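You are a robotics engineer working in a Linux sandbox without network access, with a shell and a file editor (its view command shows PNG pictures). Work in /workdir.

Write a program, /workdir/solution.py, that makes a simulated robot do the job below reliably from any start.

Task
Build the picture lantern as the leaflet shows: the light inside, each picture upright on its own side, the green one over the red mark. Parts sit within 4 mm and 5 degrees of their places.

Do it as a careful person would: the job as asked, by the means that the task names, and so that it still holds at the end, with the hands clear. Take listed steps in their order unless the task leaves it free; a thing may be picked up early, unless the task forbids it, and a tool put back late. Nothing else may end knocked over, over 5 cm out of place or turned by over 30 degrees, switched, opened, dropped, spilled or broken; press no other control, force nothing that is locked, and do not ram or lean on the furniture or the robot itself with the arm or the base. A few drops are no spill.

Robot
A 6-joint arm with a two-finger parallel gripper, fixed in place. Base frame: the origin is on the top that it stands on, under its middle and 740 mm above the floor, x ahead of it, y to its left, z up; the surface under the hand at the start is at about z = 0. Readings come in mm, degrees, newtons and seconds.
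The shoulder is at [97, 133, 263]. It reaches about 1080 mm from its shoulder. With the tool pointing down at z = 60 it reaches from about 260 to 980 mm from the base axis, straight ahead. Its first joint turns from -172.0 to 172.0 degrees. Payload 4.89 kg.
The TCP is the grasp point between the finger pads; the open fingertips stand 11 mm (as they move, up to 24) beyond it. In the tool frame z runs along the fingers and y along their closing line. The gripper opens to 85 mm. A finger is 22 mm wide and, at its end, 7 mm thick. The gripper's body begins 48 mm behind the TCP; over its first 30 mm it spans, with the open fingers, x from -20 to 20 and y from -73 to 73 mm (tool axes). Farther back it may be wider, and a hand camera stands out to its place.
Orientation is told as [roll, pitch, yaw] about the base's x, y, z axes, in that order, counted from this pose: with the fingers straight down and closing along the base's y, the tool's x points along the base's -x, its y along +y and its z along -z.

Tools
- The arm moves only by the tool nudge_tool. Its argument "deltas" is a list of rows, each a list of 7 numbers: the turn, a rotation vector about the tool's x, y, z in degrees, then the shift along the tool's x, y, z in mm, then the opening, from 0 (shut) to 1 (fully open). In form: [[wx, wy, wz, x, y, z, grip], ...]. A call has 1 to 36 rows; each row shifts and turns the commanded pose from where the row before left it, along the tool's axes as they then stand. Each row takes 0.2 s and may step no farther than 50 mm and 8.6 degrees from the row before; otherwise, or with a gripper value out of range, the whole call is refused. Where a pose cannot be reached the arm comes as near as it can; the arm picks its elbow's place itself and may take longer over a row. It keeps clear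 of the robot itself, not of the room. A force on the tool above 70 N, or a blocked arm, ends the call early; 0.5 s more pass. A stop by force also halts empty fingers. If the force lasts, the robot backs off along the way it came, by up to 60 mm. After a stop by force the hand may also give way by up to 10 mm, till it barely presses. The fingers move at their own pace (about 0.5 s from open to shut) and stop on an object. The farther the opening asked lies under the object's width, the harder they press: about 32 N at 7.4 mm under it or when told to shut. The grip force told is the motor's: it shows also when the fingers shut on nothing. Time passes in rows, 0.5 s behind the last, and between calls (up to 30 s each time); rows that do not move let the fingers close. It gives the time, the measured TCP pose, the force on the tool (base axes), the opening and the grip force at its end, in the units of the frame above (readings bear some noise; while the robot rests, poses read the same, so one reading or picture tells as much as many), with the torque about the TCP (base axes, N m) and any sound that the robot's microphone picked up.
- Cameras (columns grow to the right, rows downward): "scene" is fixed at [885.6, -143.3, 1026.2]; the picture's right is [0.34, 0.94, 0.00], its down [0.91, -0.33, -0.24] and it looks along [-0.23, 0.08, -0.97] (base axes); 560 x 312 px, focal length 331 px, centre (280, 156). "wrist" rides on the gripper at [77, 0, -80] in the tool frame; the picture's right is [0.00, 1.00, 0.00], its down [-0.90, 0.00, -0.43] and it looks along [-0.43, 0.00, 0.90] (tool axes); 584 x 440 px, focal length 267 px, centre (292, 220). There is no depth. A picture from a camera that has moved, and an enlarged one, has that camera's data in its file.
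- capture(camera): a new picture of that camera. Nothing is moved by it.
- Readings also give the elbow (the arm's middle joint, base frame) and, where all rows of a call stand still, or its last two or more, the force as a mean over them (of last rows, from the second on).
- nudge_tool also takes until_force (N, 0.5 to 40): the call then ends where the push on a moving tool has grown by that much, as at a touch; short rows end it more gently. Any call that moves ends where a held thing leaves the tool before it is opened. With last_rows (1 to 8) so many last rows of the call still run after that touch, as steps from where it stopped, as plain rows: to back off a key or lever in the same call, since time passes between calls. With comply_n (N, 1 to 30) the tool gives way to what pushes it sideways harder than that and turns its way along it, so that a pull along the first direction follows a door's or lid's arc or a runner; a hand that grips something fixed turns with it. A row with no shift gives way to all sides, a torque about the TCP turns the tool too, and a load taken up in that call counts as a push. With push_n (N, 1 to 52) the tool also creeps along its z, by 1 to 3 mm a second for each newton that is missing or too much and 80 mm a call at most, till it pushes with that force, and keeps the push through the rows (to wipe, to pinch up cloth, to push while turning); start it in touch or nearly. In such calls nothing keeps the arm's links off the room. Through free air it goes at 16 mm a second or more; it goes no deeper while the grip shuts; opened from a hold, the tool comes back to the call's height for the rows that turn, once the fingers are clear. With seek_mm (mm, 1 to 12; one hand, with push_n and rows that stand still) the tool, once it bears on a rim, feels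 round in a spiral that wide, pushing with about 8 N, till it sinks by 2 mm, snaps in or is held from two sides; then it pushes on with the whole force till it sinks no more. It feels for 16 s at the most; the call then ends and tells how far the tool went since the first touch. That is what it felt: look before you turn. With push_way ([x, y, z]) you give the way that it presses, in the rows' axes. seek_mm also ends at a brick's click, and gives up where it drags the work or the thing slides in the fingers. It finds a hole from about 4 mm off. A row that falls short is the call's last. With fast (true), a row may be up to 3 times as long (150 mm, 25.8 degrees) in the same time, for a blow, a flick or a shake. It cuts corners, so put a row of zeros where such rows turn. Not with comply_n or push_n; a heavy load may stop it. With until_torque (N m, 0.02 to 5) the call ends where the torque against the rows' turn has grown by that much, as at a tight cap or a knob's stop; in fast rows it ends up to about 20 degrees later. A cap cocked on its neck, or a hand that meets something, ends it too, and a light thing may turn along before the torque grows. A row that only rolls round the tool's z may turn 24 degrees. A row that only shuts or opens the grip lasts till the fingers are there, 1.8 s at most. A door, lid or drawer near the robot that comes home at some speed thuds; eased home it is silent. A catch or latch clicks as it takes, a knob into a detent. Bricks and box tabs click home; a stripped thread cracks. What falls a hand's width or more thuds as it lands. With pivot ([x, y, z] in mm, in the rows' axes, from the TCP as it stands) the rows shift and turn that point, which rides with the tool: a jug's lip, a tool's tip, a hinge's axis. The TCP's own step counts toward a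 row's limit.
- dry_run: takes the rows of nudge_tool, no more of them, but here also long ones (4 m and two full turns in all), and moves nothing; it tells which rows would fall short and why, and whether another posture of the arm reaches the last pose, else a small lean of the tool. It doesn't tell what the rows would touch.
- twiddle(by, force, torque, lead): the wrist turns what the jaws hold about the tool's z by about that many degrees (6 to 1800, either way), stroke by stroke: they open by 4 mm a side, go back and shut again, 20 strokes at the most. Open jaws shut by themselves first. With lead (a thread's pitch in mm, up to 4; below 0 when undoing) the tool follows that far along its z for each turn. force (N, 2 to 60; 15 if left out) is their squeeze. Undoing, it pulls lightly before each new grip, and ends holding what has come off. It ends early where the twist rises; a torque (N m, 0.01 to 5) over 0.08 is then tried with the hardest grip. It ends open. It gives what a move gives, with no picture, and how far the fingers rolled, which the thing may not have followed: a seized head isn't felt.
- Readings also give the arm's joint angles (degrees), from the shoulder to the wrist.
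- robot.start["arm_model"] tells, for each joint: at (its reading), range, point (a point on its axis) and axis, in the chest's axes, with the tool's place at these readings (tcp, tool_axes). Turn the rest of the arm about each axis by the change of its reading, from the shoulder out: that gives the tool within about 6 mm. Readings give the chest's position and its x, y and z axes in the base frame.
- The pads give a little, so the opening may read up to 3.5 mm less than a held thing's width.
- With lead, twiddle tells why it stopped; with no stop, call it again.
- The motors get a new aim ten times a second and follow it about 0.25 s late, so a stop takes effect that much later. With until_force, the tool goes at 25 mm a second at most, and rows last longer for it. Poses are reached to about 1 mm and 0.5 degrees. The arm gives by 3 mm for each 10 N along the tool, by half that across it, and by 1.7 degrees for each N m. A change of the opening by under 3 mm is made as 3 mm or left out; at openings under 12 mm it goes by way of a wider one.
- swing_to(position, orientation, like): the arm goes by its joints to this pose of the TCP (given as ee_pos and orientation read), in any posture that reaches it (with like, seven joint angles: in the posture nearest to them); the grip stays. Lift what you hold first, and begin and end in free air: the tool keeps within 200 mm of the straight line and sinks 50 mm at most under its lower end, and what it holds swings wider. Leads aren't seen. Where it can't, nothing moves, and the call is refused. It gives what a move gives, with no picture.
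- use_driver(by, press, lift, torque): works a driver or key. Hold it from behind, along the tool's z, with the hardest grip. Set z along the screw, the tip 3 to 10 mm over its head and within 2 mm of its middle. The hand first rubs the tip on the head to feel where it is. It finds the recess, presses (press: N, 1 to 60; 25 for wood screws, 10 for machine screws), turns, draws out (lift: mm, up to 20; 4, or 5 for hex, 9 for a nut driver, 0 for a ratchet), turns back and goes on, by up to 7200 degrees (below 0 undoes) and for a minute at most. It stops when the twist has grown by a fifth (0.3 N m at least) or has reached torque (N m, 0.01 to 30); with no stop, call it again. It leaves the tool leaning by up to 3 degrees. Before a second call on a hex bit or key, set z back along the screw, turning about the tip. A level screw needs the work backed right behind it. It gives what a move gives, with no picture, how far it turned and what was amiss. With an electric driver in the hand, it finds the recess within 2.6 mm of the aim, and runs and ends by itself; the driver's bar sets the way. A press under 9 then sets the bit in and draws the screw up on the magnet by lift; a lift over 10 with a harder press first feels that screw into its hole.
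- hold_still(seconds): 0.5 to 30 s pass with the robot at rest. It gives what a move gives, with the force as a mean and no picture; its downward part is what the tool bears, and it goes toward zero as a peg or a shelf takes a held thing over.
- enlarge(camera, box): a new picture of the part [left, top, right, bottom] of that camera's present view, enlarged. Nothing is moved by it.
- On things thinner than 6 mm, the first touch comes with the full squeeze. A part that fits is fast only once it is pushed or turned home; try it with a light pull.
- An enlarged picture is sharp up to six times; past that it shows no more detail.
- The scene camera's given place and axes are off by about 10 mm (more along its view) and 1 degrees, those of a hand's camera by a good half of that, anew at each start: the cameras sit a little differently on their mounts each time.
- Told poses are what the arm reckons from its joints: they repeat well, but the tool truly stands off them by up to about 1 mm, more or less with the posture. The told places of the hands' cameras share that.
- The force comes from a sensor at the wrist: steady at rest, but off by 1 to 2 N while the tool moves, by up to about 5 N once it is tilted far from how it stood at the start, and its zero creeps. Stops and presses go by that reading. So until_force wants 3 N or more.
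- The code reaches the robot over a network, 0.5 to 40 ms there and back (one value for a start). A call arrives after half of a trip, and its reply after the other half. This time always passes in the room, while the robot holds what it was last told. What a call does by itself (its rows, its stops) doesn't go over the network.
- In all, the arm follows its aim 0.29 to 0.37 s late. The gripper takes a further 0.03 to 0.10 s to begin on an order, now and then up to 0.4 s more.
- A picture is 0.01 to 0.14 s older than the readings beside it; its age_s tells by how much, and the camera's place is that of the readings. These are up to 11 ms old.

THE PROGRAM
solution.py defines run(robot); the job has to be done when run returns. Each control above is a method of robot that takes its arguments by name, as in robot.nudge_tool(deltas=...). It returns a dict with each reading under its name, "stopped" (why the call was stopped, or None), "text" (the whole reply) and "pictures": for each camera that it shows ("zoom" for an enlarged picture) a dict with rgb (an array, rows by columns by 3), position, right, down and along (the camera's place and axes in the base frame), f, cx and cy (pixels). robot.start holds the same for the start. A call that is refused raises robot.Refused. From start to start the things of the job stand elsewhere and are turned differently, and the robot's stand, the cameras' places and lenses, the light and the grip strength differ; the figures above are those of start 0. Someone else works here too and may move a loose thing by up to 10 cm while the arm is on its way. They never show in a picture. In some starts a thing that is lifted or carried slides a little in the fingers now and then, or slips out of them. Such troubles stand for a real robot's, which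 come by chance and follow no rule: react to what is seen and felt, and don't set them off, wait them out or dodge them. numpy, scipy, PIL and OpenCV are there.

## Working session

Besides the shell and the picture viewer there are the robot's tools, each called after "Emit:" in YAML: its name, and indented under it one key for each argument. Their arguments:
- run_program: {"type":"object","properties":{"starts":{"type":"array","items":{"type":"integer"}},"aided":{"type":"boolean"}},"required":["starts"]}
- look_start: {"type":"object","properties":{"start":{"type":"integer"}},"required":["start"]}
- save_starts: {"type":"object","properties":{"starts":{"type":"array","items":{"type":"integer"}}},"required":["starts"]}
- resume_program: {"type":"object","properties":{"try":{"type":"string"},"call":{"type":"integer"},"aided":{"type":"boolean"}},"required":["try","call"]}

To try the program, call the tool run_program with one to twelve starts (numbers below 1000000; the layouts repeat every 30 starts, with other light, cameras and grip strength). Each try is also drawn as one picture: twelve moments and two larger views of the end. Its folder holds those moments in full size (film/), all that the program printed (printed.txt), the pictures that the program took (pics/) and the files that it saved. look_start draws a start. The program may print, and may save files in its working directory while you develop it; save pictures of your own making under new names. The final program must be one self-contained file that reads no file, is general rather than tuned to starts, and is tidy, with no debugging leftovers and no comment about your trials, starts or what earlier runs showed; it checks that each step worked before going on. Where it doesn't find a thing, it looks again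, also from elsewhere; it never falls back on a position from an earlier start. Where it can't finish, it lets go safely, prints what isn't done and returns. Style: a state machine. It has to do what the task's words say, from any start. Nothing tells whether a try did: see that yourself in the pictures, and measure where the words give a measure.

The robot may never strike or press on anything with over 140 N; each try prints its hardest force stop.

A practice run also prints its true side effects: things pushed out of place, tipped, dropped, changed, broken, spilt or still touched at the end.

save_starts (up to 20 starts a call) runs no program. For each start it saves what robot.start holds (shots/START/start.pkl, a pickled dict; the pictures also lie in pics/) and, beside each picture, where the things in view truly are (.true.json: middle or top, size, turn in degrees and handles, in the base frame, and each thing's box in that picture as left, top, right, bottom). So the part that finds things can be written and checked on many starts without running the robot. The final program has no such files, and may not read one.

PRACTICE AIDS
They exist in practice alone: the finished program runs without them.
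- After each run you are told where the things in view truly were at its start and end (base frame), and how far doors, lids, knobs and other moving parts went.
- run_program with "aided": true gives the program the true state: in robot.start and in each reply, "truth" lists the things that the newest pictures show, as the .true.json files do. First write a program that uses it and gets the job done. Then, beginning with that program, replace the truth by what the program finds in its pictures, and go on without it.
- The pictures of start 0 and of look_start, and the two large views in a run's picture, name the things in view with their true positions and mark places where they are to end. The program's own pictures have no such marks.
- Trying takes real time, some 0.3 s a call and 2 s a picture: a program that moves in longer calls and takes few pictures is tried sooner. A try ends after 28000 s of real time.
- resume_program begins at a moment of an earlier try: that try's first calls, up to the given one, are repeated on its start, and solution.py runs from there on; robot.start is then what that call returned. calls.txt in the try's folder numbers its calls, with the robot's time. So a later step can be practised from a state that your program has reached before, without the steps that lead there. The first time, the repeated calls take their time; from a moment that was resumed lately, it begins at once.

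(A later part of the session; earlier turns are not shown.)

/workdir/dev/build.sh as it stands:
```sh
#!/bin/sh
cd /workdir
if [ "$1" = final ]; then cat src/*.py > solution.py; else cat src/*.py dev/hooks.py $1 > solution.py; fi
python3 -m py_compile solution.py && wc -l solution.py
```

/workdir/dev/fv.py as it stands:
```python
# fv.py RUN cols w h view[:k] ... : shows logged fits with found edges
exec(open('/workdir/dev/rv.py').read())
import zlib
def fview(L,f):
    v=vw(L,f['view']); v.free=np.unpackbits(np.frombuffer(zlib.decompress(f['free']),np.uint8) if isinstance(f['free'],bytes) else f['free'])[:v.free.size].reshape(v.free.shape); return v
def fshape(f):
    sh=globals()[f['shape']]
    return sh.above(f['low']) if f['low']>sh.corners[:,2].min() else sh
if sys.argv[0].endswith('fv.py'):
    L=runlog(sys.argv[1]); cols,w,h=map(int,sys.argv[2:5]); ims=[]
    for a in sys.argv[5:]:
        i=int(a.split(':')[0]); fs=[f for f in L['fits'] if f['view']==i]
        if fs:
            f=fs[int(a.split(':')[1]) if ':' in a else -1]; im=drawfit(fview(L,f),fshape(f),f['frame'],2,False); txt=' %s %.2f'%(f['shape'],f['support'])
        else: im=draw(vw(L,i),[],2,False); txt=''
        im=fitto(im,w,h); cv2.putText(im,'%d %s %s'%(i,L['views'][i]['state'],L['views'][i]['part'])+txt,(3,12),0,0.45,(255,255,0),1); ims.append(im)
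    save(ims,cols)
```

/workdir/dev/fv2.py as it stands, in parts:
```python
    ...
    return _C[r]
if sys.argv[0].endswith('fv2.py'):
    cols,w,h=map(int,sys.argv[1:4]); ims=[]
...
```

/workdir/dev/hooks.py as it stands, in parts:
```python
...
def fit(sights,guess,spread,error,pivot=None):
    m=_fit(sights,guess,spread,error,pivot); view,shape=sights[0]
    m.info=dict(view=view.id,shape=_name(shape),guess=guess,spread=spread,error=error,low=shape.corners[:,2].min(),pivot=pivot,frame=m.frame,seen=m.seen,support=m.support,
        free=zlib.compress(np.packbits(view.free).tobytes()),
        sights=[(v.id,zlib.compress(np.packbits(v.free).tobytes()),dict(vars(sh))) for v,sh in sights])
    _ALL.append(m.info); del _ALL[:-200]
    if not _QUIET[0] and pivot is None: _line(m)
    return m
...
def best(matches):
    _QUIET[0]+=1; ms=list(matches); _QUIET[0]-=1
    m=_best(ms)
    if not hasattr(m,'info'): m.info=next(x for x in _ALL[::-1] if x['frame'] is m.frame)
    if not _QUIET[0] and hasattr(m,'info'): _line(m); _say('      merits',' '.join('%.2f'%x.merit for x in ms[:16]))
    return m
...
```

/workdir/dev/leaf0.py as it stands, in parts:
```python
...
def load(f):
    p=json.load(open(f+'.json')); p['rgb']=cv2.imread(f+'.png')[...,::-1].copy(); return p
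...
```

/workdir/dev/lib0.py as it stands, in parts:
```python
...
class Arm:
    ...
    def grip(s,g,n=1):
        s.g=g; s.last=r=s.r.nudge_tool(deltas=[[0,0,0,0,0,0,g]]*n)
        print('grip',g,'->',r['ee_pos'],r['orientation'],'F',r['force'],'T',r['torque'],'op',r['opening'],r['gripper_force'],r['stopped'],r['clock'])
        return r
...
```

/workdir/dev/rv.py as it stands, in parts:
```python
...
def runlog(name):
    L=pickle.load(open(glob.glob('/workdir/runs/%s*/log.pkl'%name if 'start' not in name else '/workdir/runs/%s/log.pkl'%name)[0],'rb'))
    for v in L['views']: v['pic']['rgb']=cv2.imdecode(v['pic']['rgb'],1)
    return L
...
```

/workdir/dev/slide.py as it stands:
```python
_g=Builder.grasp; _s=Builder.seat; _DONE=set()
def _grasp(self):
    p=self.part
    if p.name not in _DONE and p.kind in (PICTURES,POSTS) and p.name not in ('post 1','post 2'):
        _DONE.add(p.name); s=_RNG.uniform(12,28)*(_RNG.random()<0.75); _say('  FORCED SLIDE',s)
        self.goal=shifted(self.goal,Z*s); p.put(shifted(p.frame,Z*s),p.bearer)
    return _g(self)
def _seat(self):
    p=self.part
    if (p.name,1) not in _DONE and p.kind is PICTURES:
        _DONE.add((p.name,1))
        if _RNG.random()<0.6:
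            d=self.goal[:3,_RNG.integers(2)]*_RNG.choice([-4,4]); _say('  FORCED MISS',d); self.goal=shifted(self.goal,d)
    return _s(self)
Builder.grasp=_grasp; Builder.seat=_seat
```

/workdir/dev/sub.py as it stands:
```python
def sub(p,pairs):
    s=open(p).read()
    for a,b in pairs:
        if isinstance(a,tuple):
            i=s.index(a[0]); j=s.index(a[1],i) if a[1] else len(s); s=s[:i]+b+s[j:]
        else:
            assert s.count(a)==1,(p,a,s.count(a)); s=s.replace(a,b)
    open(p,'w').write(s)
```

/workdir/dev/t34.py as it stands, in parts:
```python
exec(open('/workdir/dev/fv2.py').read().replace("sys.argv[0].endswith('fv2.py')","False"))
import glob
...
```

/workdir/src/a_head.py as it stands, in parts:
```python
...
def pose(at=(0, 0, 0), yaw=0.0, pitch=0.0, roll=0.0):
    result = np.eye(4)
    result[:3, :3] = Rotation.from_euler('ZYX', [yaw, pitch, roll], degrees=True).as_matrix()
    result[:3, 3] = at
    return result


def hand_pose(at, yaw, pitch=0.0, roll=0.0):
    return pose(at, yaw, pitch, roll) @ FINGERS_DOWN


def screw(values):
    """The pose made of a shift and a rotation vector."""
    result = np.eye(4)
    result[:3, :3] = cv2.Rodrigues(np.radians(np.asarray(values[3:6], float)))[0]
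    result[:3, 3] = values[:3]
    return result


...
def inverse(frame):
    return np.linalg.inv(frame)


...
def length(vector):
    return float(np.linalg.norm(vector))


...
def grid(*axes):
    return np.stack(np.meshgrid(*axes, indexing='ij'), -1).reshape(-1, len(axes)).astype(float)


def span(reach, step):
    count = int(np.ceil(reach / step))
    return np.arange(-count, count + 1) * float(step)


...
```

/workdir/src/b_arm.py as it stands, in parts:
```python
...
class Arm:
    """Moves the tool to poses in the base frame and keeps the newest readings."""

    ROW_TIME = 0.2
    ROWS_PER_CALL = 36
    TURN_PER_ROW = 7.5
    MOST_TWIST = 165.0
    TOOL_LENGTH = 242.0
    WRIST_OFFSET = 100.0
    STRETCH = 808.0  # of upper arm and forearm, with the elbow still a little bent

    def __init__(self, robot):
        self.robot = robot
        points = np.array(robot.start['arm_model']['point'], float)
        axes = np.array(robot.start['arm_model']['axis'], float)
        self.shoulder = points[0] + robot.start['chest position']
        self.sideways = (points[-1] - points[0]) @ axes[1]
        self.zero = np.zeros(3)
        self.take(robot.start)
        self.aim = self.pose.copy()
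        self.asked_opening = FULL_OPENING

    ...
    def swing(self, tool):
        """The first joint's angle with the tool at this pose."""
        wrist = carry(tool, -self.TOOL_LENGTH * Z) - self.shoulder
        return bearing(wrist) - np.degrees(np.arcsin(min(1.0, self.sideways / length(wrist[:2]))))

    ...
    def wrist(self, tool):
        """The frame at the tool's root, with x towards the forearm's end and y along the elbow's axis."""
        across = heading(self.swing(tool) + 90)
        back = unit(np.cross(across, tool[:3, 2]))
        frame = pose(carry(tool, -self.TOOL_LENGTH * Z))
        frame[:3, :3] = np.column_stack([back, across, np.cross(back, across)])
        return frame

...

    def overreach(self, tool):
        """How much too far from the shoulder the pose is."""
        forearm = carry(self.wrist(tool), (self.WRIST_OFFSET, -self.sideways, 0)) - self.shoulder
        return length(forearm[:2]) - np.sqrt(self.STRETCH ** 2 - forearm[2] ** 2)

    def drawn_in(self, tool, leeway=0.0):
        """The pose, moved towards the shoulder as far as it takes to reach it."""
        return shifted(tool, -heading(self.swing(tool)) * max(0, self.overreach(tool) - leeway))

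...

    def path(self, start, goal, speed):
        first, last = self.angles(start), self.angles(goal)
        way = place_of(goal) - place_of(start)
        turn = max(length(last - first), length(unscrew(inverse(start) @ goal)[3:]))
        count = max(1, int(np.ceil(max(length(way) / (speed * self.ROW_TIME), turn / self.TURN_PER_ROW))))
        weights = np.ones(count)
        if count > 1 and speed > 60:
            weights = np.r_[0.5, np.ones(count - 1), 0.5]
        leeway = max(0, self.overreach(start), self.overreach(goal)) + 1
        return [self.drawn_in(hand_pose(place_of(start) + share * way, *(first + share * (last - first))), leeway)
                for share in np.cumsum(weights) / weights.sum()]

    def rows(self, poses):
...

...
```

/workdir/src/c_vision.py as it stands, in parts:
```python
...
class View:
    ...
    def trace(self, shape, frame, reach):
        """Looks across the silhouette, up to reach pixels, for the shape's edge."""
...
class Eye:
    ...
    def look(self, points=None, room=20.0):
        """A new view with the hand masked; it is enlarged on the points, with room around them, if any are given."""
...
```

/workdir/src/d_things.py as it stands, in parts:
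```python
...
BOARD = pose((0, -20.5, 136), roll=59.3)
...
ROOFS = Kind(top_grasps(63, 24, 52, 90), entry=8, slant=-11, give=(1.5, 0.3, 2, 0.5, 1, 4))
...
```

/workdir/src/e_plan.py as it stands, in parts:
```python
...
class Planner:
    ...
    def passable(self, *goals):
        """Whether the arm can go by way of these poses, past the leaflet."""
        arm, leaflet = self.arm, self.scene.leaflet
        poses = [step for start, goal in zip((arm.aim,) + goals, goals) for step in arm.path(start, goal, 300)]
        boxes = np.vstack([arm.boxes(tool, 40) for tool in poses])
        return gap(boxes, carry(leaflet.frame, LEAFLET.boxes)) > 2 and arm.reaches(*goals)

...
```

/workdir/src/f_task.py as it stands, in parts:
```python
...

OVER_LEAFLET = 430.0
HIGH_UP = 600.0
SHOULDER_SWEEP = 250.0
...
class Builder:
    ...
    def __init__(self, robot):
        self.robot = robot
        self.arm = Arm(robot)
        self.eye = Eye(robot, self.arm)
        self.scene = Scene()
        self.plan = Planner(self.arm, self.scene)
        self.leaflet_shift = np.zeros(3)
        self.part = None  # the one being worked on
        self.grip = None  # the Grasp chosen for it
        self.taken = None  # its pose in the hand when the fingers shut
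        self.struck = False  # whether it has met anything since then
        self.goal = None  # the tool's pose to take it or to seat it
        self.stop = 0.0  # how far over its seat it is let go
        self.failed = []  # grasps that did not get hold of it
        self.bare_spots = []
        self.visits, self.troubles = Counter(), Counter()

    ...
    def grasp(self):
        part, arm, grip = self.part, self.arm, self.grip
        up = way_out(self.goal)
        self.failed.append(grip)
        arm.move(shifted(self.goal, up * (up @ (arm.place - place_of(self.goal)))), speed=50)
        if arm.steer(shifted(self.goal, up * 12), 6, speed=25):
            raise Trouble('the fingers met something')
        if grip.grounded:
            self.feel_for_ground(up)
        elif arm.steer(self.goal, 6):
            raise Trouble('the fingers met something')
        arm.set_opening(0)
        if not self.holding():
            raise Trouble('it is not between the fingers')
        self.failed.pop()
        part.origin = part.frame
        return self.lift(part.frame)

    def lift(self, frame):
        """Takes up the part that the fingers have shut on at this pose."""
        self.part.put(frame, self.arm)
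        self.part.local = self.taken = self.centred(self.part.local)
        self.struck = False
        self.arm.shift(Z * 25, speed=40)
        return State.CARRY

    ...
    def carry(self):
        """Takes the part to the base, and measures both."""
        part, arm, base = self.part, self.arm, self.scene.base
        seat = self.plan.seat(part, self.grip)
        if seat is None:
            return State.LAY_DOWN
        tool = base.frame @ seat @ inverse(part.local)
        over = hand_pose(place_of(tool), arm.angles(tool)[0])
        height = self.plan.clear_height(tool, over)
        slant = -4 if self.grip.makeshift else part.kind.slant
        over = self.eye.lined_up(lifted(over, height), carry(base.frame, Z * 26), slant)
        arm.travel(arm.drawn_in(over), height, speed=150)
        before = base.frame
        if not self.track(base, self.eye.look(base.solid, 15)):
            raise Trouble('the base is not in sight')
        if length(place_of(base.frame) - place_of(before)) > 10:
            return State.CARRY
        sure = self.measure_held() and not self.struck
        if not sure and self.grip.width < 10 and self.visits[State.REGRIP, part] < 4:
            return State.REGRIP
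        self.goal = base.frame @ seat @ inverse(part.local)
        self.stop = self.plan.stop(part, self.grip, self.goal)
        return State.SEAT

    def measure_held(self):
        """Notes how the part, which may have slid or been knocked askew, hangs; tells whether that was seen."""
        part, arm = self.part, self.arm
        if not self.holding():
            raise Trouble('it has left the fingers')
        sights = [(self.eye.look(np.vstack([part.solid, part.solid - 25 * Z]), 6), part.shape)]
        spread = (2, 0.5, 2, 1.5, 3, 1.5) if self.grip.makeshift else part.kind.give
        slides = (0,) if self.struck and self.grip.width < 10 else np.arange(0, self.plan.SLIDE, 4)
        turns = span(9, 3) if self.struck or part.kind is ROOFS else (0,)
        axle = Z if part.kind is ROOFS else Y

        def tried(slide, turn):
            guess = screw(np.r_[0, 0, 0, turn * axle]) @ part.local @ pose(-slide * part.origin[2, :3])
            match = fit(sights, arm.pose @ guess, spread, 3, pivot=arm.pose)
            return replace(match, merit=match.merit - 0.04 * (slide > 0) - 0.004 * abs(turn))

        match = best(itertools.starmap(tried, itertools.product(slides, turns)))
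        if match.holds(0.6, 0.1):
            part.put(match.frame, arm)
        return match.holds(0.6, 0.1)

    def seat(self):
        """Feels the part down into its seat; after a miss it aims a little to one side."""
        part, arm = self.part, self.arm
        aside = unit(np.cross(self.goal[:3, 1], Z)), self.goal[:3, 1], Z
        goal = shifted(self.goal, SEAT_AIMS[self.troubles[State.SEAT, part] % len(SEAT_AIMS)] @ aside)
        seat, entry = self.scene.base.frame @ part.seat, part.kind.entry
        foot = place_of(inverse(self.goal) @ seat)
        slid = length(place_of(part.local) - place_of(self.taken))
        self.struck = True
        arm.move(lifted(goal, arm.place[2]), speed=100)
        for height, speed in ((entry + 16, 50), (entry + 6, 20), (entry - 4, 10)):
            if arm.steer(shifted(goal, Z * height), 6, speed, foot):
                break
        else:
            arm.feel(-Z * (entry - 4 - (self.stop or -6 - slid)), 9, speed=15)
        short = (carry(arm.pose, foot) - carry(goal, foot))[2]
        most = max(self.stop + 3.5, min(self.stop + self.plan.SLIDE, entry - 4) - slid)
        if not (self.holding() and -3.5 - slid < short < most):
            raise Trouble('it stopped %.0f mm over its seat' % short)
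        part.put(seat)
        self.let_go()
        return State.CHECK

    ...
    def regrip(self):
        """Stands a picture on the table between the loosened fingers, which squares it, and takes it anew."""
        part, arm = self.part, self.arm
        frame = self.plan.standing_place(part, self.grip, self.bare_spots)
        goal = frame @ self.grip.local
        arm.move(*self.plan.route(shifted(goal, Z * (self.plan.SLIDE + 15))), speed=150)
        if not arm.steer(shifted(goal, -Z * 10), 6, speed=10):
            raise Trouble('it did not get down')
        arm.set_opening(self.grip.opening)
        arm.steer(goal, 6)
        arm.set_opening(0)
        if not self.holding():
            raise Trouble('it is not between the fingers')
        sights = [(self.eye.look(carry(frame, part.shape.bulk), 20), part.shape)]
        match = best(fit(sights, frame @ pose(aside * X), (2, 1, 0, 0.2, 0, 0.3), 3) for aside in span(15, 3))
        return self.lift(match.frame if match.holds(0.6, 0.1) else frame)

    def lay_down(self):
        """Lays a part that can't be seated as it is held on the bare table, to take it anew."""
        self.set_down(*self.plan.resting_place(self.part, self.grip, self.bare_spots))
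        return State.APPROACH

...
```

```bash
cd /workdir; for s in 124 128 127 122 14 129; do echo == $s; awk '/^REGRIP/{r=1} /^CARRY/{if(r){c=1}; r=0} /FORCED/{print} r&&/fit v/{print "  R",$0} r&&/stopped in row/{print "  R",substr($0,1,80)} /in hand/{if(f||c)print; c=0; f=0} /FORCED SLIDE/{f=1} /!!/{print}' runs/029_start$s/trace.txt | cut -c1-150 | grep -v "FORCED SLIDE 0.0"; done
```

```text
== 124
  in hand [ -0.2  -0.4 105.6] tilt 0.2
  in hand [ -0.7   0.3 106.4] tilt 0.3
  FORCED SLIDE 24.81481278938429
  in hand [ -0.6   1.  108. ] tilt 0.5
  FORCED MISS [ 3.9 -0.6 -0. ]
  !! Trouble('it stopped 98 mm over its seat')
  R   #165 29 rows 6 [532.9  31.  106.1] [ -0.1  -0.1 -99.2] F [ 0.1 -0.4  0.5] op 2
  R     fit v37 PANEL seen 0.56 sup 1.00 mer 0.82 d [ 1.1 -0.6  0.  -0.   0.   0.2] at [530.8  29.9  -0. ] yaw -99.0 tilt 0.0
  in hand [-1.   0.3 80. ] tilt 0.2
  in hand [14.8  0.  79. ] tilt 10.2
  FORCED SLIDE 19.144473580690487
  in hand [ -0.1  -0.3 103.9] tilt 0.2
  FORCED MISS [-0.6 -4.   0. ]
  !! Trouble('it stopped 96 mm over its seat')
  R   #233 29 rows 6 [832.9  31.8 100.3] [ 0.  -0.1 -9.3] F [0.6 0.7 2. ] op 2.8 t 3
  R     fit v50 PANEL seen 0.59 sup 0.96 mer 0.81 d [-2.2 -0.3  0.  -0.   0.   0.1] at [835.3  30.    0. ] yaw -9.1 tilt 0.0
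  in hand [-4.  -0.6 96.2] tilt 0.2
  !! Trouble('it stopped 84 mm over its seat')
  R   #255 30 rows 6 [832.7  31.3  80.9] [ 0.  -0.3 -9.3] F [ 0.1 -0.1  1.5] op 2.8 
  R     fit v55 PANEL seen 0.59 sup 0.89 mer 0.72 d [ 0.3  0.8  0.  -0.1 -0.   0. ] at [832.1  31.7  -0. ] yaw -9.4 tilt 0.1
  in hand [-1.3 -0.2 80.1] tilt 0.2
  FORCED SLIDE 18.156423003196075
  in hand [  0.2  -0.3 101.9] tilt 0.5
== 128
  FORCED SLIDE 20.11684826273008
  in hand [ -0.7  -0.5 126.6] tilt 0.2
  in hand [ -0.4   0.1 106. ] tilt 0.1
  FORCED SLIDE 15.176119183155384
  in hand [ 0.3  0.1 96.8] tilt 0.3
  FORCED SLIDE 27.372350526619236
  in hand [  0.1   0.1 105.9] tilt 0.2
  FORCED MISS [ 1.6 -3.7  0. ]
  !! Trouble('it stopped 102 mm over its seat')
  R   #189 29 rows 6 [ 437.9 -447.1  108. ] [  0.2   0.  -66.6] F [0.1 0.6 1.3] op 2
  R     fit v42 PANEL seen 0.68 sup 0.93 mer 0.69 d [ 0.7 -0.   0.   0.2 -0.  -0.1] at [ 437.2 -448.1    0. ] yaw -66.7 tilt 0.2
  in hand [-0.6  0.  81. ] tilt 0.2
  FORCED SLIDE 21.075406295285568
  in hand [  0.2  -0.1 108.3] tilt 0.1
  FORCED MISS [ 1.6 -3.7 -0. ]
  !! Trouble('it stopped 93 mm over its seat')
  R   #233 30 rows 6 [ 588.2 -237.1  102.5] [ -0.1   0.1 113. ] F [-0.3  0.3  0.9] o
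  R     fit v51 PANEL seen 0.67 sup 0.85 mer 0.76 d [-1.8 -0.9  0.  -0.   0.  -0. ] at [ 588.5 -238.8    0. ] yaw 113.0 tilt 0.0
  in hand [ 2.4 -0.2 80.6] tilt 0.1
  FORCED SLIDE 19.083870976319382
  in hand [ -0.7  -0.5 101.5] tilt 0.2
== 127
  FORCED SLIDE 26.88201862994283
  in hand [ -0.7   0.3 132.6] tilt 0.1
  in hand [ -0.1  -0.3 106.5] tilt 0.2
  FORCED SLIDE 27.64032422178024
  in hand [ -0.2  -0.7 108.3] tilt 0.1
  FORCED MISS [-1.  -3.9  0. ]
  !! Trouble('it stopped 100 mm over its seat')
  R   #155 29 rows 6 [628.5 -64.9 109. ] [  -0.1    0.  -104.9] F [-0.1 -0.4  0.8] o
  R     fit v36 PANEL seen 0.65 sup 0.77 mer 0.65 d [ 1.5  0.   0.   0.  -0.  -0.1] at [628.  -64.8   0. ] yaw -105.0 tilt 0.0
  in hand [-0.6 -0.4 80.8] tilt 0.1
  in hand [14.5 -0.2 79.5] tilt 9.9
  in hand [-0.2 -0.2 81.1] tilt 0.2
  FORCED MISS [ 3.9 -1.  -0. ]
  !! Trouble('it stopped 100 mm over its seat')
  R   #222 29 rows 6 [748.6 115.   81.4] [  0.    0.1 -15.1] F [ 0.  -0.4  1.1] op 2
  R     fit v49 PANEL seen 0.67 sup 1.00 mer 0.84 d [ 0.8 -0.   0.   0.1  0.  -0.4] at [749.2 116.5  -0. ] yaw -15.2 tilt 0.1
  in hand [-2.  -0.2 88.3] tilt 0.1
  FORCED SLIDE 18.029542366135146
  in hand [  0.3  -0.3 100.4] tilt 0.2
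  FORCED MISS [-3.9  1.  -0. ]
  !! Trouble('it stopped 100 mm over its seat')
  R   #266 30 rows 6 [749.3  84.8 100.7] [ 0.  -0.1 74.8] F [-0.1 -0.2  0.9] op 2.8 
  R     fit v58 PANEL seen 0.67 sup 1.00 mer 0.76 d [-0.8 -0.2 -0.   0.1 -0.  -0.3] at [748.4  85.9  -0. ] yaw 74.6 tilt 0.1
  in hand [ 0.7 -0.4 80.2] tilt 0.2
== 122
  !! Trouble('a move ended early (stopped in row 6: the held thing left the tool; the commanded pose is now the measured one)')
  FORCED SLIDE 14.478772664431151
  in hand [ -0.1  -0.1 120.2] tilt 0.3
  FORCED SLIDE 22.533468591349237
  in hand [ -0.2  -0.4 128.8] tilt 0.2
  FORCED SLIDE 26.313619851702242
  in hand [  0.2  -0.1 105.5] tilt 0.4
  FORCED SLIDE 21.414826289766555
  !! Trouble('a move ended early (stopped in row 10: the held thing left the tool; the commanded pose is now the measured one)')
  in hand [65.7  0.5 55.7] tilt 60.2
  FORCED MISS [-3.6  1.7  0. ]
  !! Trouble('it stopped 100 mm over its seat')
  FORCED SLIDE 25.483309468796975
  in hand [  0.6  -0.5 108. ] tilt 0.4
  in hand [ 0.  -0.1 82.9] tilt 0.1
== 14
  FORCED SLIDE 23.871217179139805
  in hand [ -0.6   0.4 130.7] tilt 0.2
  FORCED SLIDE 17.239605239712915
  in hand [ -0.5  -0.1 124.5] tilt 0.0
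  FORCED SLIDE 27.595871428480514
  in hand [  0.1  -0.9 112.5] tilt 0.1
  FORCED MISS [-1.6  3.7 -0. ]
  !! Trouble('it stopped 96 mm over its seat')
  R   #165 30 rows 6 [554.  138.1 108.7] [   0.1    0.  -156.7] F [-1.1 -0.5  0.6] o
  R     fit v37 PANEL seen 0.57 sup 1.00 mer 0.79 d [ 1.6  0.   0.   0.   0.  -0.2] at [554.1 137.3   0. ] yaw -156.9 tilt 0.0
  in hand [ 2.  -0.2 80.7] tilt 0.1
  in hand [ 0.5  0.  80.4] tilt 0.2
  FORCED MISS [-1.6  3.7 -0. ]
  !! Trouble('it stopped 100 mm over its seat')
  R   #208 30 rows 6 [ 643.3 -132.    80.9] [ -0.3   0.2 -66.3] F [-1.  -0.3  1. ] o
  R     fit v46 PANEL seen 0.60 sup 0.85 mer 0.60 d [ 2.4 -0.   0.   0.   0.   0. ] at [ 642.5 -132.8    0. ] yaw -66.2 tilt 0.0
  in hand [ 0.8  0.1 80.3] tilt 0.1
  FORCED SLIDE 17.47461537976485
  in hand [  0.4  -0.2 101.5] tilt 0.1
  FORCED SLIDE 18.753181735361192
  in hand [ -0.3  -0.3 102.6] tilt 0.1
== 129
  FORCED SLIDE 25.823022308309117
  in hand [ -0.8  -0.4 132.3] tilt 0.1
  FORCED SLIDE 25.79437814865021
  in hand [ -0.7  -0.4 132. ] tilt 0.2
  FORCED SLIDE 15.330081713760185
  in hand [  0.7   0.1 100.1] tilt 0.2
  FORCED SLIDE 15.115811737892669
  !! Trouble('a move ended early (stopped in row 13: the held thing left the tool; the commanded pose is now the measured one)')
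  in hand [51.6  0.8 72.8] tilt 46.2
  !! Trouble('it stopped 100 mm over its seat')
  !! Trouble('it stopped 101 mm over its seat')
  in hand [ 0.4  0.  80.4] tilt 0.1
  FORCED MISS [ 3.4 -2.1  0. ]
  !! Trouble('it stopped 103 mm over its seat')
  R   #260 29 rows 6 [591.1 125.8  90.2] [  0.    0.1 148.6] F [ 1.2 -0.8  0.3] op 2
  R     fit v58 PANEL seen 0.67 sup 1.00 mer 0.85 d [-0.7  0.2  0.  -0.  -0.  -0. ] at [590.6 127.    0. ] yaw 148.7 tilt 0.0
  in hand [ 0.1 -0.3 80.5] tilt 0.1
  FORCED SLIDE 21.297529499275623
  !! Trouble('a move ended early (stopped in row 10: the held thing left the tool; the commanded pose is now the measured one)')
  !! Trouble('a move ended early (stopped in row 15: the arm was blocked (upper arm on something outside); the commanded pose is now the measured one)
  !! Trouble('a move ended early (stopped in row 14: the arm was blocked (upper arm on something outside); the commanded pose is now the measured one)
  in hand [13.8 -0.  11.4] tilt 104.9
  FORCED MISS [ 2.1  3.4 -0. ]
  !! Trouble('it stopped 100 mm over its seat')
```

```bash
cd /workdir; n=$(grep -n "upper arm" runs/029_start129/trace.txt | head -1 | cut -d: -f1); sed -n "$((n-22)),$((n+75))p" runs/029_start129/trace.txt | cut -c1-190 | grep -v merits
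```

```text
  #304 10 rows  [916.4 271.4 201.9] [ -0.1   0.  119.6] F [ 1.1  0.  -0.4] op 85.0 t 510  
  #307 17 rows  [913.7 277.6 201.7] [-0.1  0.   9.5] F [ 1.2 -0.4 -0.2] op 85.0 t 514  
  #310 17 rows  [911.4 284.6 201.6] [  -0.2   -0.1 -100.3] F [1.1 0.4 0. ] op 85.0 t 518  
    fit v67 PANEL seen 1.00 sup 0.99 mer 1.77 d [-0.4 -0.3  0.1  0.9 -0.1  0.1] at [963.4 264.5   2.9] yaw 129.9 tilt 90.6
    fit v67 PANEL seen 1.00 sup 0.99 mer 1.77 d [-0.4 -0.3  0.1  0.9 -0.1  0.1] at [963.4 264.5   2.9] yaw 129.9 tilt 90.6
    fit v67 PANEL seen 1.00 sup 0.99 mer 1.77 d [-0.4 -0.3  0.1  0.9 -0.1  0.1] at [963.4 264.5   2.9] yaw 129.9 tilt 90.6
    fit v67 PANEL seen 1.00 sup 0.99 mer 1.77 d [-0.4 -0.3  0.1  0.9 -0.1  0.1] at [963.4 264.5   2.9] yaw 129.9 tilt 90.6
  found [997.9 293.4   2.5] axis [0.77, 0.64, -0.01] spots 36 truth [[998.0, 292.0, 2.0]]
APPROACH green picture call 311
  #313 23 rows  [1013.1  301.5  175.3] [  0.4 -29.6  39.5] F [ 0.2 -0.6  0. ] op 85.0 t 528  
    fit v70 PANEL seen 0.62 sup 1.00 mer 0.95 d [-0.4 -0.5 -0.6 -0.1 -0.3  0. ] at [963.  264.    2.2] yaw 130.0 tilt 90.4
  #315 10 rows 8 [1012.3  302.    78.9] [  0.4 -29.6  39.5] F [ 0.8 -0.5 -0.2] op 85.0 t 533  
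    fit v71 PANEL seen 1.00 sup 0.95 mer 0.88 d [ 0.2  0.4 -0.2 -0.3  0.  -0. ] at [963.1 264.5   2.2] yaw 130.0 tilt 90.7
  grip [ 0.  16.9 62.1] slant in part 120 slant 29 twist 30
GRASP green picture call 316
  #317 2 rows  [1012.2  302.9   78.8] [ -0.1 -29.4  40.2] F [ 0.6 -1.  -0.3] op 85.0 t 534  
  #318 10 rows 6 [1012.   304.1   34.9] [ -0.2 -29.6  40.4] F [ 1.1 -0.9 -0.1] op 85.0 t 537  the upper arm leant on something, up to 51 N
  #319 18 rows 4 [1012.7  303.8   25.1] [ -0.5 -29.9  40.5] F [ 0.6 -0.6  0.1] op 85.0 t 540 stopped in row 15: the arm was blocked (upper arm on something outside); the commanded pose is no
  !! Trouble('a move ended early (stopped in row 15: the arm was blocked (upper arm on something outside); the commanded pose is now the measured one)')
RECOVER green picture call 319
  #320 17 rows  [1012.5  303.4  175.6] [ -0.4 -29.9  40.5] F [ 1.  -0.4 -0.4] op 85.0 t 544  the upper arm leant on something, up to 66 N
CHOOSE green picture call 320
SEARCH green picture call 320
  #322 25 rows  [534.1  86.  511.8] [  0.   -4.  -44.9] F [ 0.9 -0.3  0.1] op 85.0 t 550  
    fit v72 BASE seen 0.46 sup 0.90 mer 0.83 d [ 0.3  1.   0.   0.   0.  -0.2] at [619.5 -21.6   0. ] yaw 58.3 tilt 0.0
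    fit v72 TRAY seen 1.00 sup 1.00 mer 0.96 d [ 0.   0.6  0.   0.   0.  -0. ] at [792.6 210.    0. ] yaw 41.9 tilt 0.0
  #325 13 rows  [823.2 299.8 408.1] [  -0.2   -0.1 -101.6] F [ 0.5 -0.6 -0.6] op 85.0 t 554  
  #328 17 rows  [842.3 245.2 408.2] [0.  0.1 8.3] F [ 0.4  0.  -0.7] op 85.0 t 558  
  #331 17 rows  [858.4 189.1 408.3] [  0.2   0.  118. ] F [ 1.3 -0.3 -0.3] op 85.0 t 562  
    fit v73 PANEL seen 1.00 sup 1.00 mer 1.92 d [ 0.2  1.2  0.1 -1.2  0.2  1.3] at [963.2 264.5   2.4] yaw 130.2 tilt 89.4
    fit v73 PANEL seen 1.00 sup 1.00 mer 1.92 d [-0.3  0.3 -1.5 -0.3  1.3 -0.8] at [963.2 264.5   2.4] yaw 130.2 tilt 89.4
    fit v73 PANEL seen 1.00 sup 1.00 mer 1.92 d [-0.3  0.3 -1.5 -0.3  1.3 -0.8] at [963.2 264.5   2.4] yaw 130.2 tilt 89.4
    fit v73 PANEL seen 1.00 sup 1.00 mer 1.92 d [-0.3  0.3 -1.5 -0.3  1.3 -0.8] at [963.2 264.5   2.4] yaw 130.2 tilt 89.4
  #334 9 rows  [915.7 270.9 200.9] [  0.2   0.  119.4] F [ 1.  -0.4 -0.5] op 85.0 t 568  
  #337 17 rows  [913.7 277.6 200.6] [0.  0.  9.6] F [ 1.1 -0.2 -0.1] op 85.0 t 573  
  #340 17 rows  [911.8 284.7 201.1] [   0.    -0.1 -100.6] F [ 0.6 -0.4 -0.2] op 85.0 t 577  
    fit v76 PANEL seen 1.00 sup 1.00 mer 1.78 d [-0.   0.9  0.2  0.1 -0.   0.6] at [963.4 264.6   3.2] yaw 129.9 tilt 90.7
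    fit v76 PANEL seen 1.00 sup 1.00 mer 1.78 d [-0.   0.9  0.2  0.1 -0.   0.6] at [963.4 264.6   3.2] yaw 129.9 tilt 90.7
    fit v76 PANEL seen 1.00 sup 1.00 mer 1.78 d [-0.   0.9  0.2  0.1 -0.   0.6] at [963.4 264.6   3.2] yaw 129.9 tilt 90.7
    fit v76 PANEL seen 1.00 sup 1.00 mer 1.78 d [-0.   0.9  0.2  0.1 -0.   0.6] at [963.4 264.6   3.2] yaw 129.9 tilt 90.7
  found [997.8 293.5   2.6] axis [0.77, 0.64, -0.01] spots 37 truth [[998.0, 292.0, 2.0]]
APPROACH green picture call 341
  #343 10 rows  [1012.7  301.2  174.2] [  -0.8   29.2 -140.4] F [ 1.  -0.5 -0.1] op 85.0 t 584  
    fit v79 PANEL seen 1.00 sup 1.00 mer 0.95 d [-0.4 -0.2 -0.8 -0.1 -0.1 -0. ] at [962.9 264.4   2.3] yaw 129.9 tilt 90.7
  #345 10 rows 8 [1012.6  301.8   78.3] [  -0.8   29.2 -140.4] F [ 0.6 -0.7  0.2] op 85.0 t 589  
    fit v80 PANEL seen 1.00 sup 0.97 mer 0.90 d [ 0.1 -0.4  0.1 -0.2 -0.1  0. ] at [963.  264.    2.4] yaw 129.9 tilt 90.7
  grip [ 0.  16.9 62.1] slant in part 120 slant 29 twist 150
GRASP green picture call 346
  #347 2 rows  [1011.7  301.5   77.4] [  -0.8   29.2 -140.4] F [ 0.6 -1.2  0.3] op 85.0 t 590  
  #348 10 rows 6 [1011.1  303.4   34. ] [  -0.2   29.2 -140. ] F [ 0.6 -0.9 -0.4] op 85.0 t 593  the upper arm leant on something, up to 51 N
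  #349 18 rows 4 [1013.3  302.9   26.4] [   0.1   29.5 -139.9] F [ 0.7 -0.9 -0.7] op 85.0 t 596 stopped in row 14: the arm was blocked (upper arm on something outside); the commanded pose is
  !! Trouble('a move ended early (stopped in row 14: the arm was blocked (upper arm on something outside); the commanded pose is now the measured one)')
RECOVER green picture call 349
  #350 17 rows  [1012.9  302.6  176.3] [   0.1   29.6 -139.9] F [ 1.1 -1.2 -0.3] op 85.0 t 600  the upper arm leant on something, up to 65 N
CHOOSE green picture call 350
SEARCH green picture call 350
  #352 25 rows  [532.2  84.7 512.6] [  0.1  -3.8 -45.1] F [ 1.4  0.2 -0.6] op 85.0 t 606  
    fit v81 BASE seen 0.46 sup 0.90 mer 0.84 d [ 0.4  0.5  0.   0.   0.  -0.2] at [620.  -21.9   0. ] yaw 58.2 tilt 0.0
    fit v81 TRAY seen 1.00 sup 1.00 mer 0.96 d [ 0.5  0.1  0.   0.   0.  -0. ] at [793.3 209.9   0. ] yaw 41.9 tilt 0.0
  #355 13 rows  [822.4 299.5 408.2] [   0.1    0.2 -101.7] F [ 1.  -0.6 -0.8] op 85.0 t 609  
  #358 17 rows  [841.5 244.5 407.7] [ 0.2 -0.1  8.2] F [ 0.6  0.3 -0.9] op 85.0 t 614  
  #361 17 rows  [857.1 188.9 408. ] [  0.1  -0.1 117.9] F [ 0.8  0.3 -1. ] op 85.0 t 618  
    fit v82 PANEL seen 1.00 sup 1.00 mer 1.91 d [ 0.4  0.6  0.5 -1.4  0.2  1.2] at [963.3 264.5   1.8] yaw 130.2 tilt 89.3
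    fit v82 PANEL seen 1.00 sup 1.00 mer 1.91 d [ 0.4  0.6  0.5 -1.4  0.2  1.2] at [963.3 264.5   1.8] yaw 130.2 tilt 89.3
    fit v82 PANEL seen 1.00 sup 1.00 mer 1.91 d [ 0.4  0.6  0.5 -1.4  0.2  1.2] at [963.3 264.5   1.8] yaw 130.2 tilt 89.3
    fit v82 PANEL seen 1.00 sup 1.00 mer 1.91 d [ 0.4  0.6  0.5 -1.4  0.2  1.2] at [963.3 264.5   1.8] yaw 130.2 tilt 89.3
  #364 9 rows  [915.5 270.7 199.8] [  0.1  -0.1 119.6] F [ 1.  -0.4 -0.9] op 85.0 t 624  
  #367 17 rows  [913.6 277.5 200.4] [0.  0.  9.7] F [ 1.2 -0.1 -0.8] op 85.0 t 628  
  #370 17 rows  [911.1 284.4 200.7] [   0.    -0.1 -100.4] F [ 1.2 -0.6 -1.2] op 85.0 t 633  
    fit v85 PANEL seen 1.00 sup 1.00 mer 1.82 d [ 0.1  0.4  0.8 -0.1  0.   0.3] at [963.6 264.6   2.7] yaw 130.0 tilt 90.6
    fit v85 PANEL seen 1.00 sup 1.00 mer 1.82 d [ 0.1  0.4  0.8 -0.1  0.   0.3] at [963.6 264.6   2.7] yaw 130.0 tilt 90.6
    fit v85 PANEL seen 1.00 sup 1.00 mer 1.82 d [ 0.1  0.4  0.8 -0.1  0.   0.3] at [963.6 264.6   2.7] yaw 130.0 tilt 90.6
    fit v85 PANEL seen 1.00 sup 1.00 mer 1.82 d [ 0.1  0.4  0.8 -0.1  0.   0.3] at [963.6 264.6   2.7] yaw 130.0 tilt 90.6
  found [998.1 293.5   2.2] axis [0.77, 0.64, -0.01] spots 37 truth [[998.0, 292.0, 2.0]]
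```

```bash
cd /workdir; python3 - <<'E'
exec(open('dev/sub.py').read())
sub('src/f_task.py',[
("""OVER_LEAFLET = 430.0
""",'''class Hold(Enum):
    """What may have become of a part between the fingers."""
    TAKEN = auto()  # it may have slid down
    STRUCK = auto()  # it may be askew
    SQUARED = auto()  # it may be off to one side


OVER_LEAFLET = 430.0
'''),
("""        self.struck = False  # whether it has met anything since then
""","""        self.hold = Hold.TAKEN
"""),
("return self.lift(part.frame)","return self.lift(part.frame, Hold.TAKEN)"),
("def lift(self, frame):","def lift(self, frame, hold):"),
("        self.struck = False\n","        self.hold = hold\n"),
("self.measure_held() and not self.struck","self.measure_held() and self.hold is not Hold.STRUCK"),
(("""        spread = (2, 0.5, 2, 1.5, 3, 1.5) if self.grip""","""        match = best(itertools.starmap(tried"""),
"""        spread = (2, 0.5, 2, 1.5, 3, 1.5) if self.grip.makeshift else part.kind.give
        way, slides = -part.origin[2, :3], np.arange(0, self.plan.SLIDE, 4)
        if self.hold is Hold.SQUARED:
            way, slides, spread = X, span(9, 1.5), (1, 0.2, 0.3, 0.2, 0.2, 0.2)
        turns = span(9, 3) if self.hold is Hold.STRUCK or part.kind is ROOFS else (0,)
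        axle = Z if part.kind is ROOFS else Y

        def tried(slide, turn):
            guess = screw(np.r_[0, 0, 0, turn * axle]) @ part.local @ pose(slide * way)
            match = fit(sights, arm.pose @ guess, spread, 3, pivot=arm.pose)
            return replace(match, merit=match.merit - 0.04 * min(abs(slide) / 4, 1) - 0.004 * abs(turn))

"""),
("        self.struck = True\n","        self.hold = Hold.STRUCK\n"),
(("""        sights = [(self.eye.look(carry(frame, part.shape.bulk), 20), part.shape)]""","""
    def lay_down"""),"""        return self.lift(frame, Hold.SQUARED)
"""),
])
E
python3 - <<'E'
import pickle,numpy as np,glob
np.set_printoptions(precision=2,suppress=True)
s=pickle.load(open(sorted(glob.glob('/workdir/shots/*/start.pkl'))[0],'rb'))
m=s['arm_model']
for k in m: print(k,np.array(m[k]) if not isinstance(m[k],(str,dict)) else m[k])
print(s['elbow'],s['joint angles'],s['ee_pos'],s['chest position'])
E
ls runs/029_start129/film; grep -n "^ *31[89]\|^ *34[89]" runs/029_start129/calls.txt | cut -c1-300; grep -h "leant" runs/0[12]*/trace.txt | sed 's/.*  the /the /' | cut -c1-60 | sed 's/up to.*//' | sort | uniq -c;  grep -l "leant" runs/0[12]*/trace.txt
```

```text
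at [-15.48   2.03   0.   106.28 108.35  90.01 -15.51]
range [[-170.  170.]
 [ -95.  112.]
 [   0.    0.]
 [   2.  164.]
 [ -66.  273.]
 [-170.  170.]
 [-175.  175.]]
point [[ 60.    0.    0. ]
 [ 96.8 133.    0. ]
 [ 96.8 133.    0. ]
 [ 76.4   2.7 424.8]
 [435.1 -96.6 301.6]
 [468.9  25.8 301.6]
 [565.4  -0.9 201.7]]
axis [[ 0.    0.    1.  ]
 [ 0.27  0.96  0.  ]
 [ 0.    0.    0.  ]
 [ 0.27  0.96  0.  ]
 [-0.27 -0.96  0.  ]
 [-0.96  0.27 -0.  ]
 [ 0.   -0.   -1.  ]]
slides [False False False False False False False]
tcp [565.5  -1.   59.7]
tool_axes [[-1. -0. -0.]
 [-0.  1. -0.]
 [ 0. -0. -1.]]
[75.8, 3.1, 688.1] [-15.5, 2.0, 0.0, 106.3, 108.3, 90.0, -15.5] [565.5, -0.8, 322.6] [-0.0, 0.0, 263.0]
00_0s.png
01_33s.png
02_62s.png
03_99s.png
04_130s.png
05_195s.png
06_243s.png
07_346s.png
08_431s.png
09_596s.png
10_701s.png
11_797s.png
318:318 536.9 s nudge_tool
319:319 540.4 s nudge_tool
348:348 592.8 s nudge_tool
349:349 596.1 s nudge_tool
      1   #319 18 rows 4 [1012.7  303.8   25.1] [ -0.5 -29.9  40.5] 
      1   #349 18 rows 4 [1013.3  302.9   26.4] [   0.1   29.5 -139.
      9 the upper arm leant on something, 
runs/029_start127/trace.txt
runs/029_start129/trace.txt
```

View /workdir/runs/029_start129/film.png

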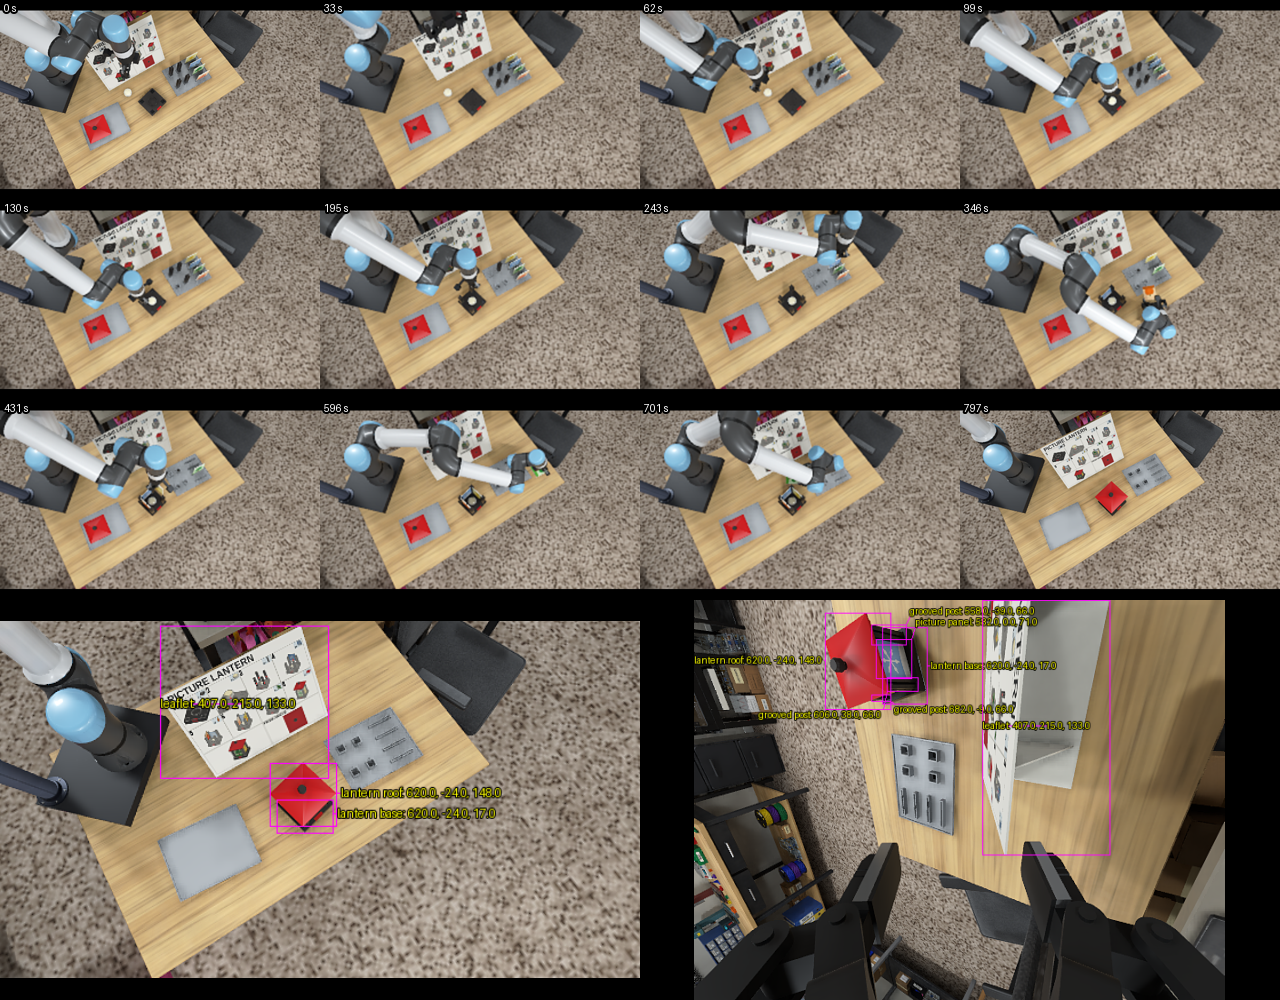

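```bash
cd /workdir; grep -n -B4 -A2 "leant" runs/029_start127/trace.txt | cut -c1-190; cat > dev/t36.py <<'E'
exec(open('/workdir/dev/fv2.py').read().replace("sys.argv[0].endswith('fv2.py')","False"))
import glob,re
np.set_printoptions(precision=1,suppress=True,linewidth=200)
S=pickle.load(open(sorted(glob.glob('/workdir/shots/*/start.pkl'))[0],'rb'))
def upper(arm,tool):
    fore = carry(arm.wrist(tool), (arm.WRIST_OFFSET, -arm.sideways, 0)) - arm.shoulder
    d=length(fore); a,b=425,392
    el=np.degrees(np.arctan2(fore[2],length(fore[:2]))+np.arccos(np.clip((a*a+d*d-b*b)/(2*a*d),-1,1)))
    return pose(arm.shoulder,arm.swing(tool),-el),el
for d in sorted(glob.glob('/workdir/runs/02[0189]*_start*')):
    r=d.split('/')[-1]
    try: L=runlog(r)
    except Exception as e: continue
    sn=L.get('snaps')
    if not sn: continue
    s=list(sn.values())[0][1]
    class R: start=dict(S,**s['start'])
    arm=Arm(R); leaf=s['world']['leaflet'][0]
    edge=carry(leaf@BOARD,grid(np.linspace(-210,210,85),(150,),(0,)))
    st=''; rows=[]
    for l in open(d+'/trace.txt'):
        if re.match('[A-Z]',l): st=l.strip()
        m=re.match(r'  #(\d+) \d+ rows \S* *\[(.*?)\] \[(.*?)\]',l)
        if m and 'LEAFLET' not in st:
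            p=np.array(m[2].split(),float); o=np.array(m[3].split(),float); tool=hand_pose(p,o[2],o[1],o[0])
            f,el=upper(arm,tool); q=carry(inverse(f),edge)-(0,138,0); x=np.clip(q[:,0],0,425)
            dist=np.linalg.norm(q-x[:,None]*X,axis=1); i=dist.argmin()
            rows.append((dist[i],m[1],st,el,q[i],'leant' in l))
    rows.sort(key=lambda x:x[0])
    print(r,' | '.join('%.0f #%s %s el %.0f %s %s'%(a,b,c.split()[0],e,q,'LEANT'*le) for a,b,c,e,q,le in rows[:1]+[x for x in rows[1:] if x[5]]))
E
python3 dev/t36.py
```

```text
390-      merits 0.08 0.11 0.89 0.98 0.95 0.09 0.10
391-  FORCED SLIDE 18.029542366135146
392-GRASP green picture call 245
393-  #246 2 rows  [905.5 343.8 173.9] [-0.1  0.  37.9] F [-0.2  0.   0.1] op 16.0 t 393  
394:  #247 12 rows 6 [908.5 344.1 115.4] [-0.1  0.  37.9] F [0.1 0.  0.2] op 16.0 t 396  the upper arm leant on something, up to 12 N
395-  #248 4 rows 6 [907.1 343.8 104. ] [-0.1  0.  37.9] F [0.  0.1 0.2] op 16.0 t 398  
396-  #249 1 rows  [907.1 343.8 104.5] [ 0.2  0.  37.9] F [0.4 0.3 2.5] op 2.8 t 399  
020_start82 119 #340 GRASP el 28 [114.3 103.6 -58.7] 
020_start83 148 #108 SEARCH el 147 [124.9 125.8  77.4] 
020_start84 131 #278 GRASP el 6 [ 80.2 130.8  -6. ] 
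020_start85 112 #299 GRASP el 32 [109.9  90.4 -66.7] 
020_start86 88 #401 GRASP el 15 [180.7  74.1 -46.6] 
020_start87 128 #35 GRASP el 49 [ 58.6 110.  -64.4] 
020_start88 92 #264 GRASP el 25 [194.   16.8 -90.4] 
020_start90 132 #35 GRASP el 47 [ 74.8 107.  -77.2] 
020_start91 105 #212 GRASP el 30 [ 183.2   21.3 -102.7] 
028_start120 107 #169 GRASP el 30 [ 179.7   30.4 -102.3] 
028_start121 101 #169 GRASP el 28 [ 192.9    4.6 -100.6] 
028_start122 100 #183 GRASP el 24 [124.6  83.4 -54.3] 
028_start123 89 #168 GRASP el 25 [191.2  20.9 -87. ] 
028_start124 59 #214 GRASP el 15 [229.1  -8.5 -58. ] 
028_start125 105 #169 GRASP el 27 [177.6  55.3 -89.4] 
028_start126 106 #169 GRASP el 30 [ 183.1   18.6 -104.6] 
028_start127 45 #204 GRASP el 11 [245.9  -1.3 -44.9] 
028_start128 74 #171 GRASP el 21 [196.4  16.5 -72.6] 
028_start129 99 #169 GRASP el 28 [188.   20.1 -96.8] 
029_start122 88 #236 GRASP el 16 [137.4  79.8 -36.1] 
029_start124 62 #276 APPROACH el 16 [227.8  -6.9 -61.8] 
029_start127 45 #246 GRASP el 11 [246.1  -1.3 -44.8]  | 55 #247 GRASP el 13 [243.9  -1.2 -55.3] LEANT
029_start128 78 #171 GRASP el 22 [194.2  17.  -76. ] 
029_start129 33 #349 GRASP el 8 [212.2  16.2 -28.8] LEANT | 34 #319 GRASP el 8 [212.3  16.  -29.5] LEANT | 36 #348 GRASP el 9 [211.7  16.1 -32.7] LEANT | 36 #318 GRASP el 9 [211.8  16.  -32.8] LEANT | 42 #379 GRASP el 11 [211.4  14.9 -39.6] LEANT | 43 #381 GRASP el 11 [211.2  14.8 -40.9] LEANT | 44 #380 GRASP el 12 [211.1  15.  -41.2] LEANT | 50 #382 GRASP el 13 [209.8  14.9 -47.5] LEANT | 70 #350 RECOVER el 19 [203.1  16.3 -67.6] LEANT | 70 #320 RECOVER el 19 [202.9  16.2 -68.5] LEANT
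029_start14 83 #190 GRASP el 23 [195.9  23.3 -79.5] 
```

```bash
cd /workdir; python3 - <<'E'
exec(open('dev/sub.py').read())
sub('src/b_arm.py',[
("""    STRETCH = 808.0  # of upper arm and forearm, with the elbow still a little bent
""","""    UPPER_ARM, FOREARM = 425.0, 392.0
    STRETCH = 808.0  # of both, with the elbow still a little bent
"""),
("""        self.zero = np.zeros(3)
""","""        self.outboard = (points[1] - points[0]) @ axes[1]
        self.zero = np.zeros(3)
"""),
(("    def overreach(self, tool):","    def drawn_in("),'''    def extension(self, tool):
        """How far ahead of the shoulder, and how far over it, the forearm ends."""
        end = carry(self.wrist(tool), (self.WRIST_OFFSET, -self.sideways, 0)) - self.shoulder
        return length(end[:2]), end[2]

    def overreach(self, tool):
        """How much too far from the shoulder the pose is."""
        ahead, over = self.extension(tool)
        return ahead - np.sqrt(self.STRETCH ** 2 - over ** 2)

'''),
("""    def path(self, start""",'''    def upper_arm(self, tool):
        """Boxes that hold the upper arm."""
        ahead, over = self.extension(tool)
        reach = np.hypot(ahead, over)
        bend = np.arccos(min(1, (self.UPPER_ARM ** 2 + reach ** 2 - self.FOREARM ** 2) / (2 * self.UPPER_ARM * reach)))
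        frame = pose(self.shoulder, self.swing(tool), -np.degrees(np.arctan2(over, ahead) + bend))
        boxes = [grid((0, self.UPPER_ARM), (-wide, wide), (-high, high)) for wide, high in ((25, 50), (50, 25))]
        return carry(frame @ pose(self.outboard * Y), boxes)

    def path(self, start'''),
])
sub('src/e_plan.py',[
("boxes = np.vstack([arm.boxes(tool, 40) for tool in poses])","boxes = np.vstack([some for tool in poses for some in (arm.boxes(tool, 40), arm.upper_arm(tool))])"),
])
E
awk 'length>120' src/*.py; dev/build.sh dev/slide.py; python3 - <<'E'
import pickle,glob,numpy as np
exec(''.join(open(f).read() for f in sorted(glob.glob('/workdir/src/*.py'))))
S=pickle.load(open(sorted(glob.glob('/workdir/shots/*/start.pkl'))[0],'rb'))
class R: start=S
a=Arm(R); print(a.outboard,a.sideways,a.upper_arm(a.pose)[0][4:].mean(0),S['elbow'])
E
```

```text
1914 solution.py
137.99402 134.02393 [111.49373757 128.93126767 687.72635045] [75.8, 3.1, 688.1]
```

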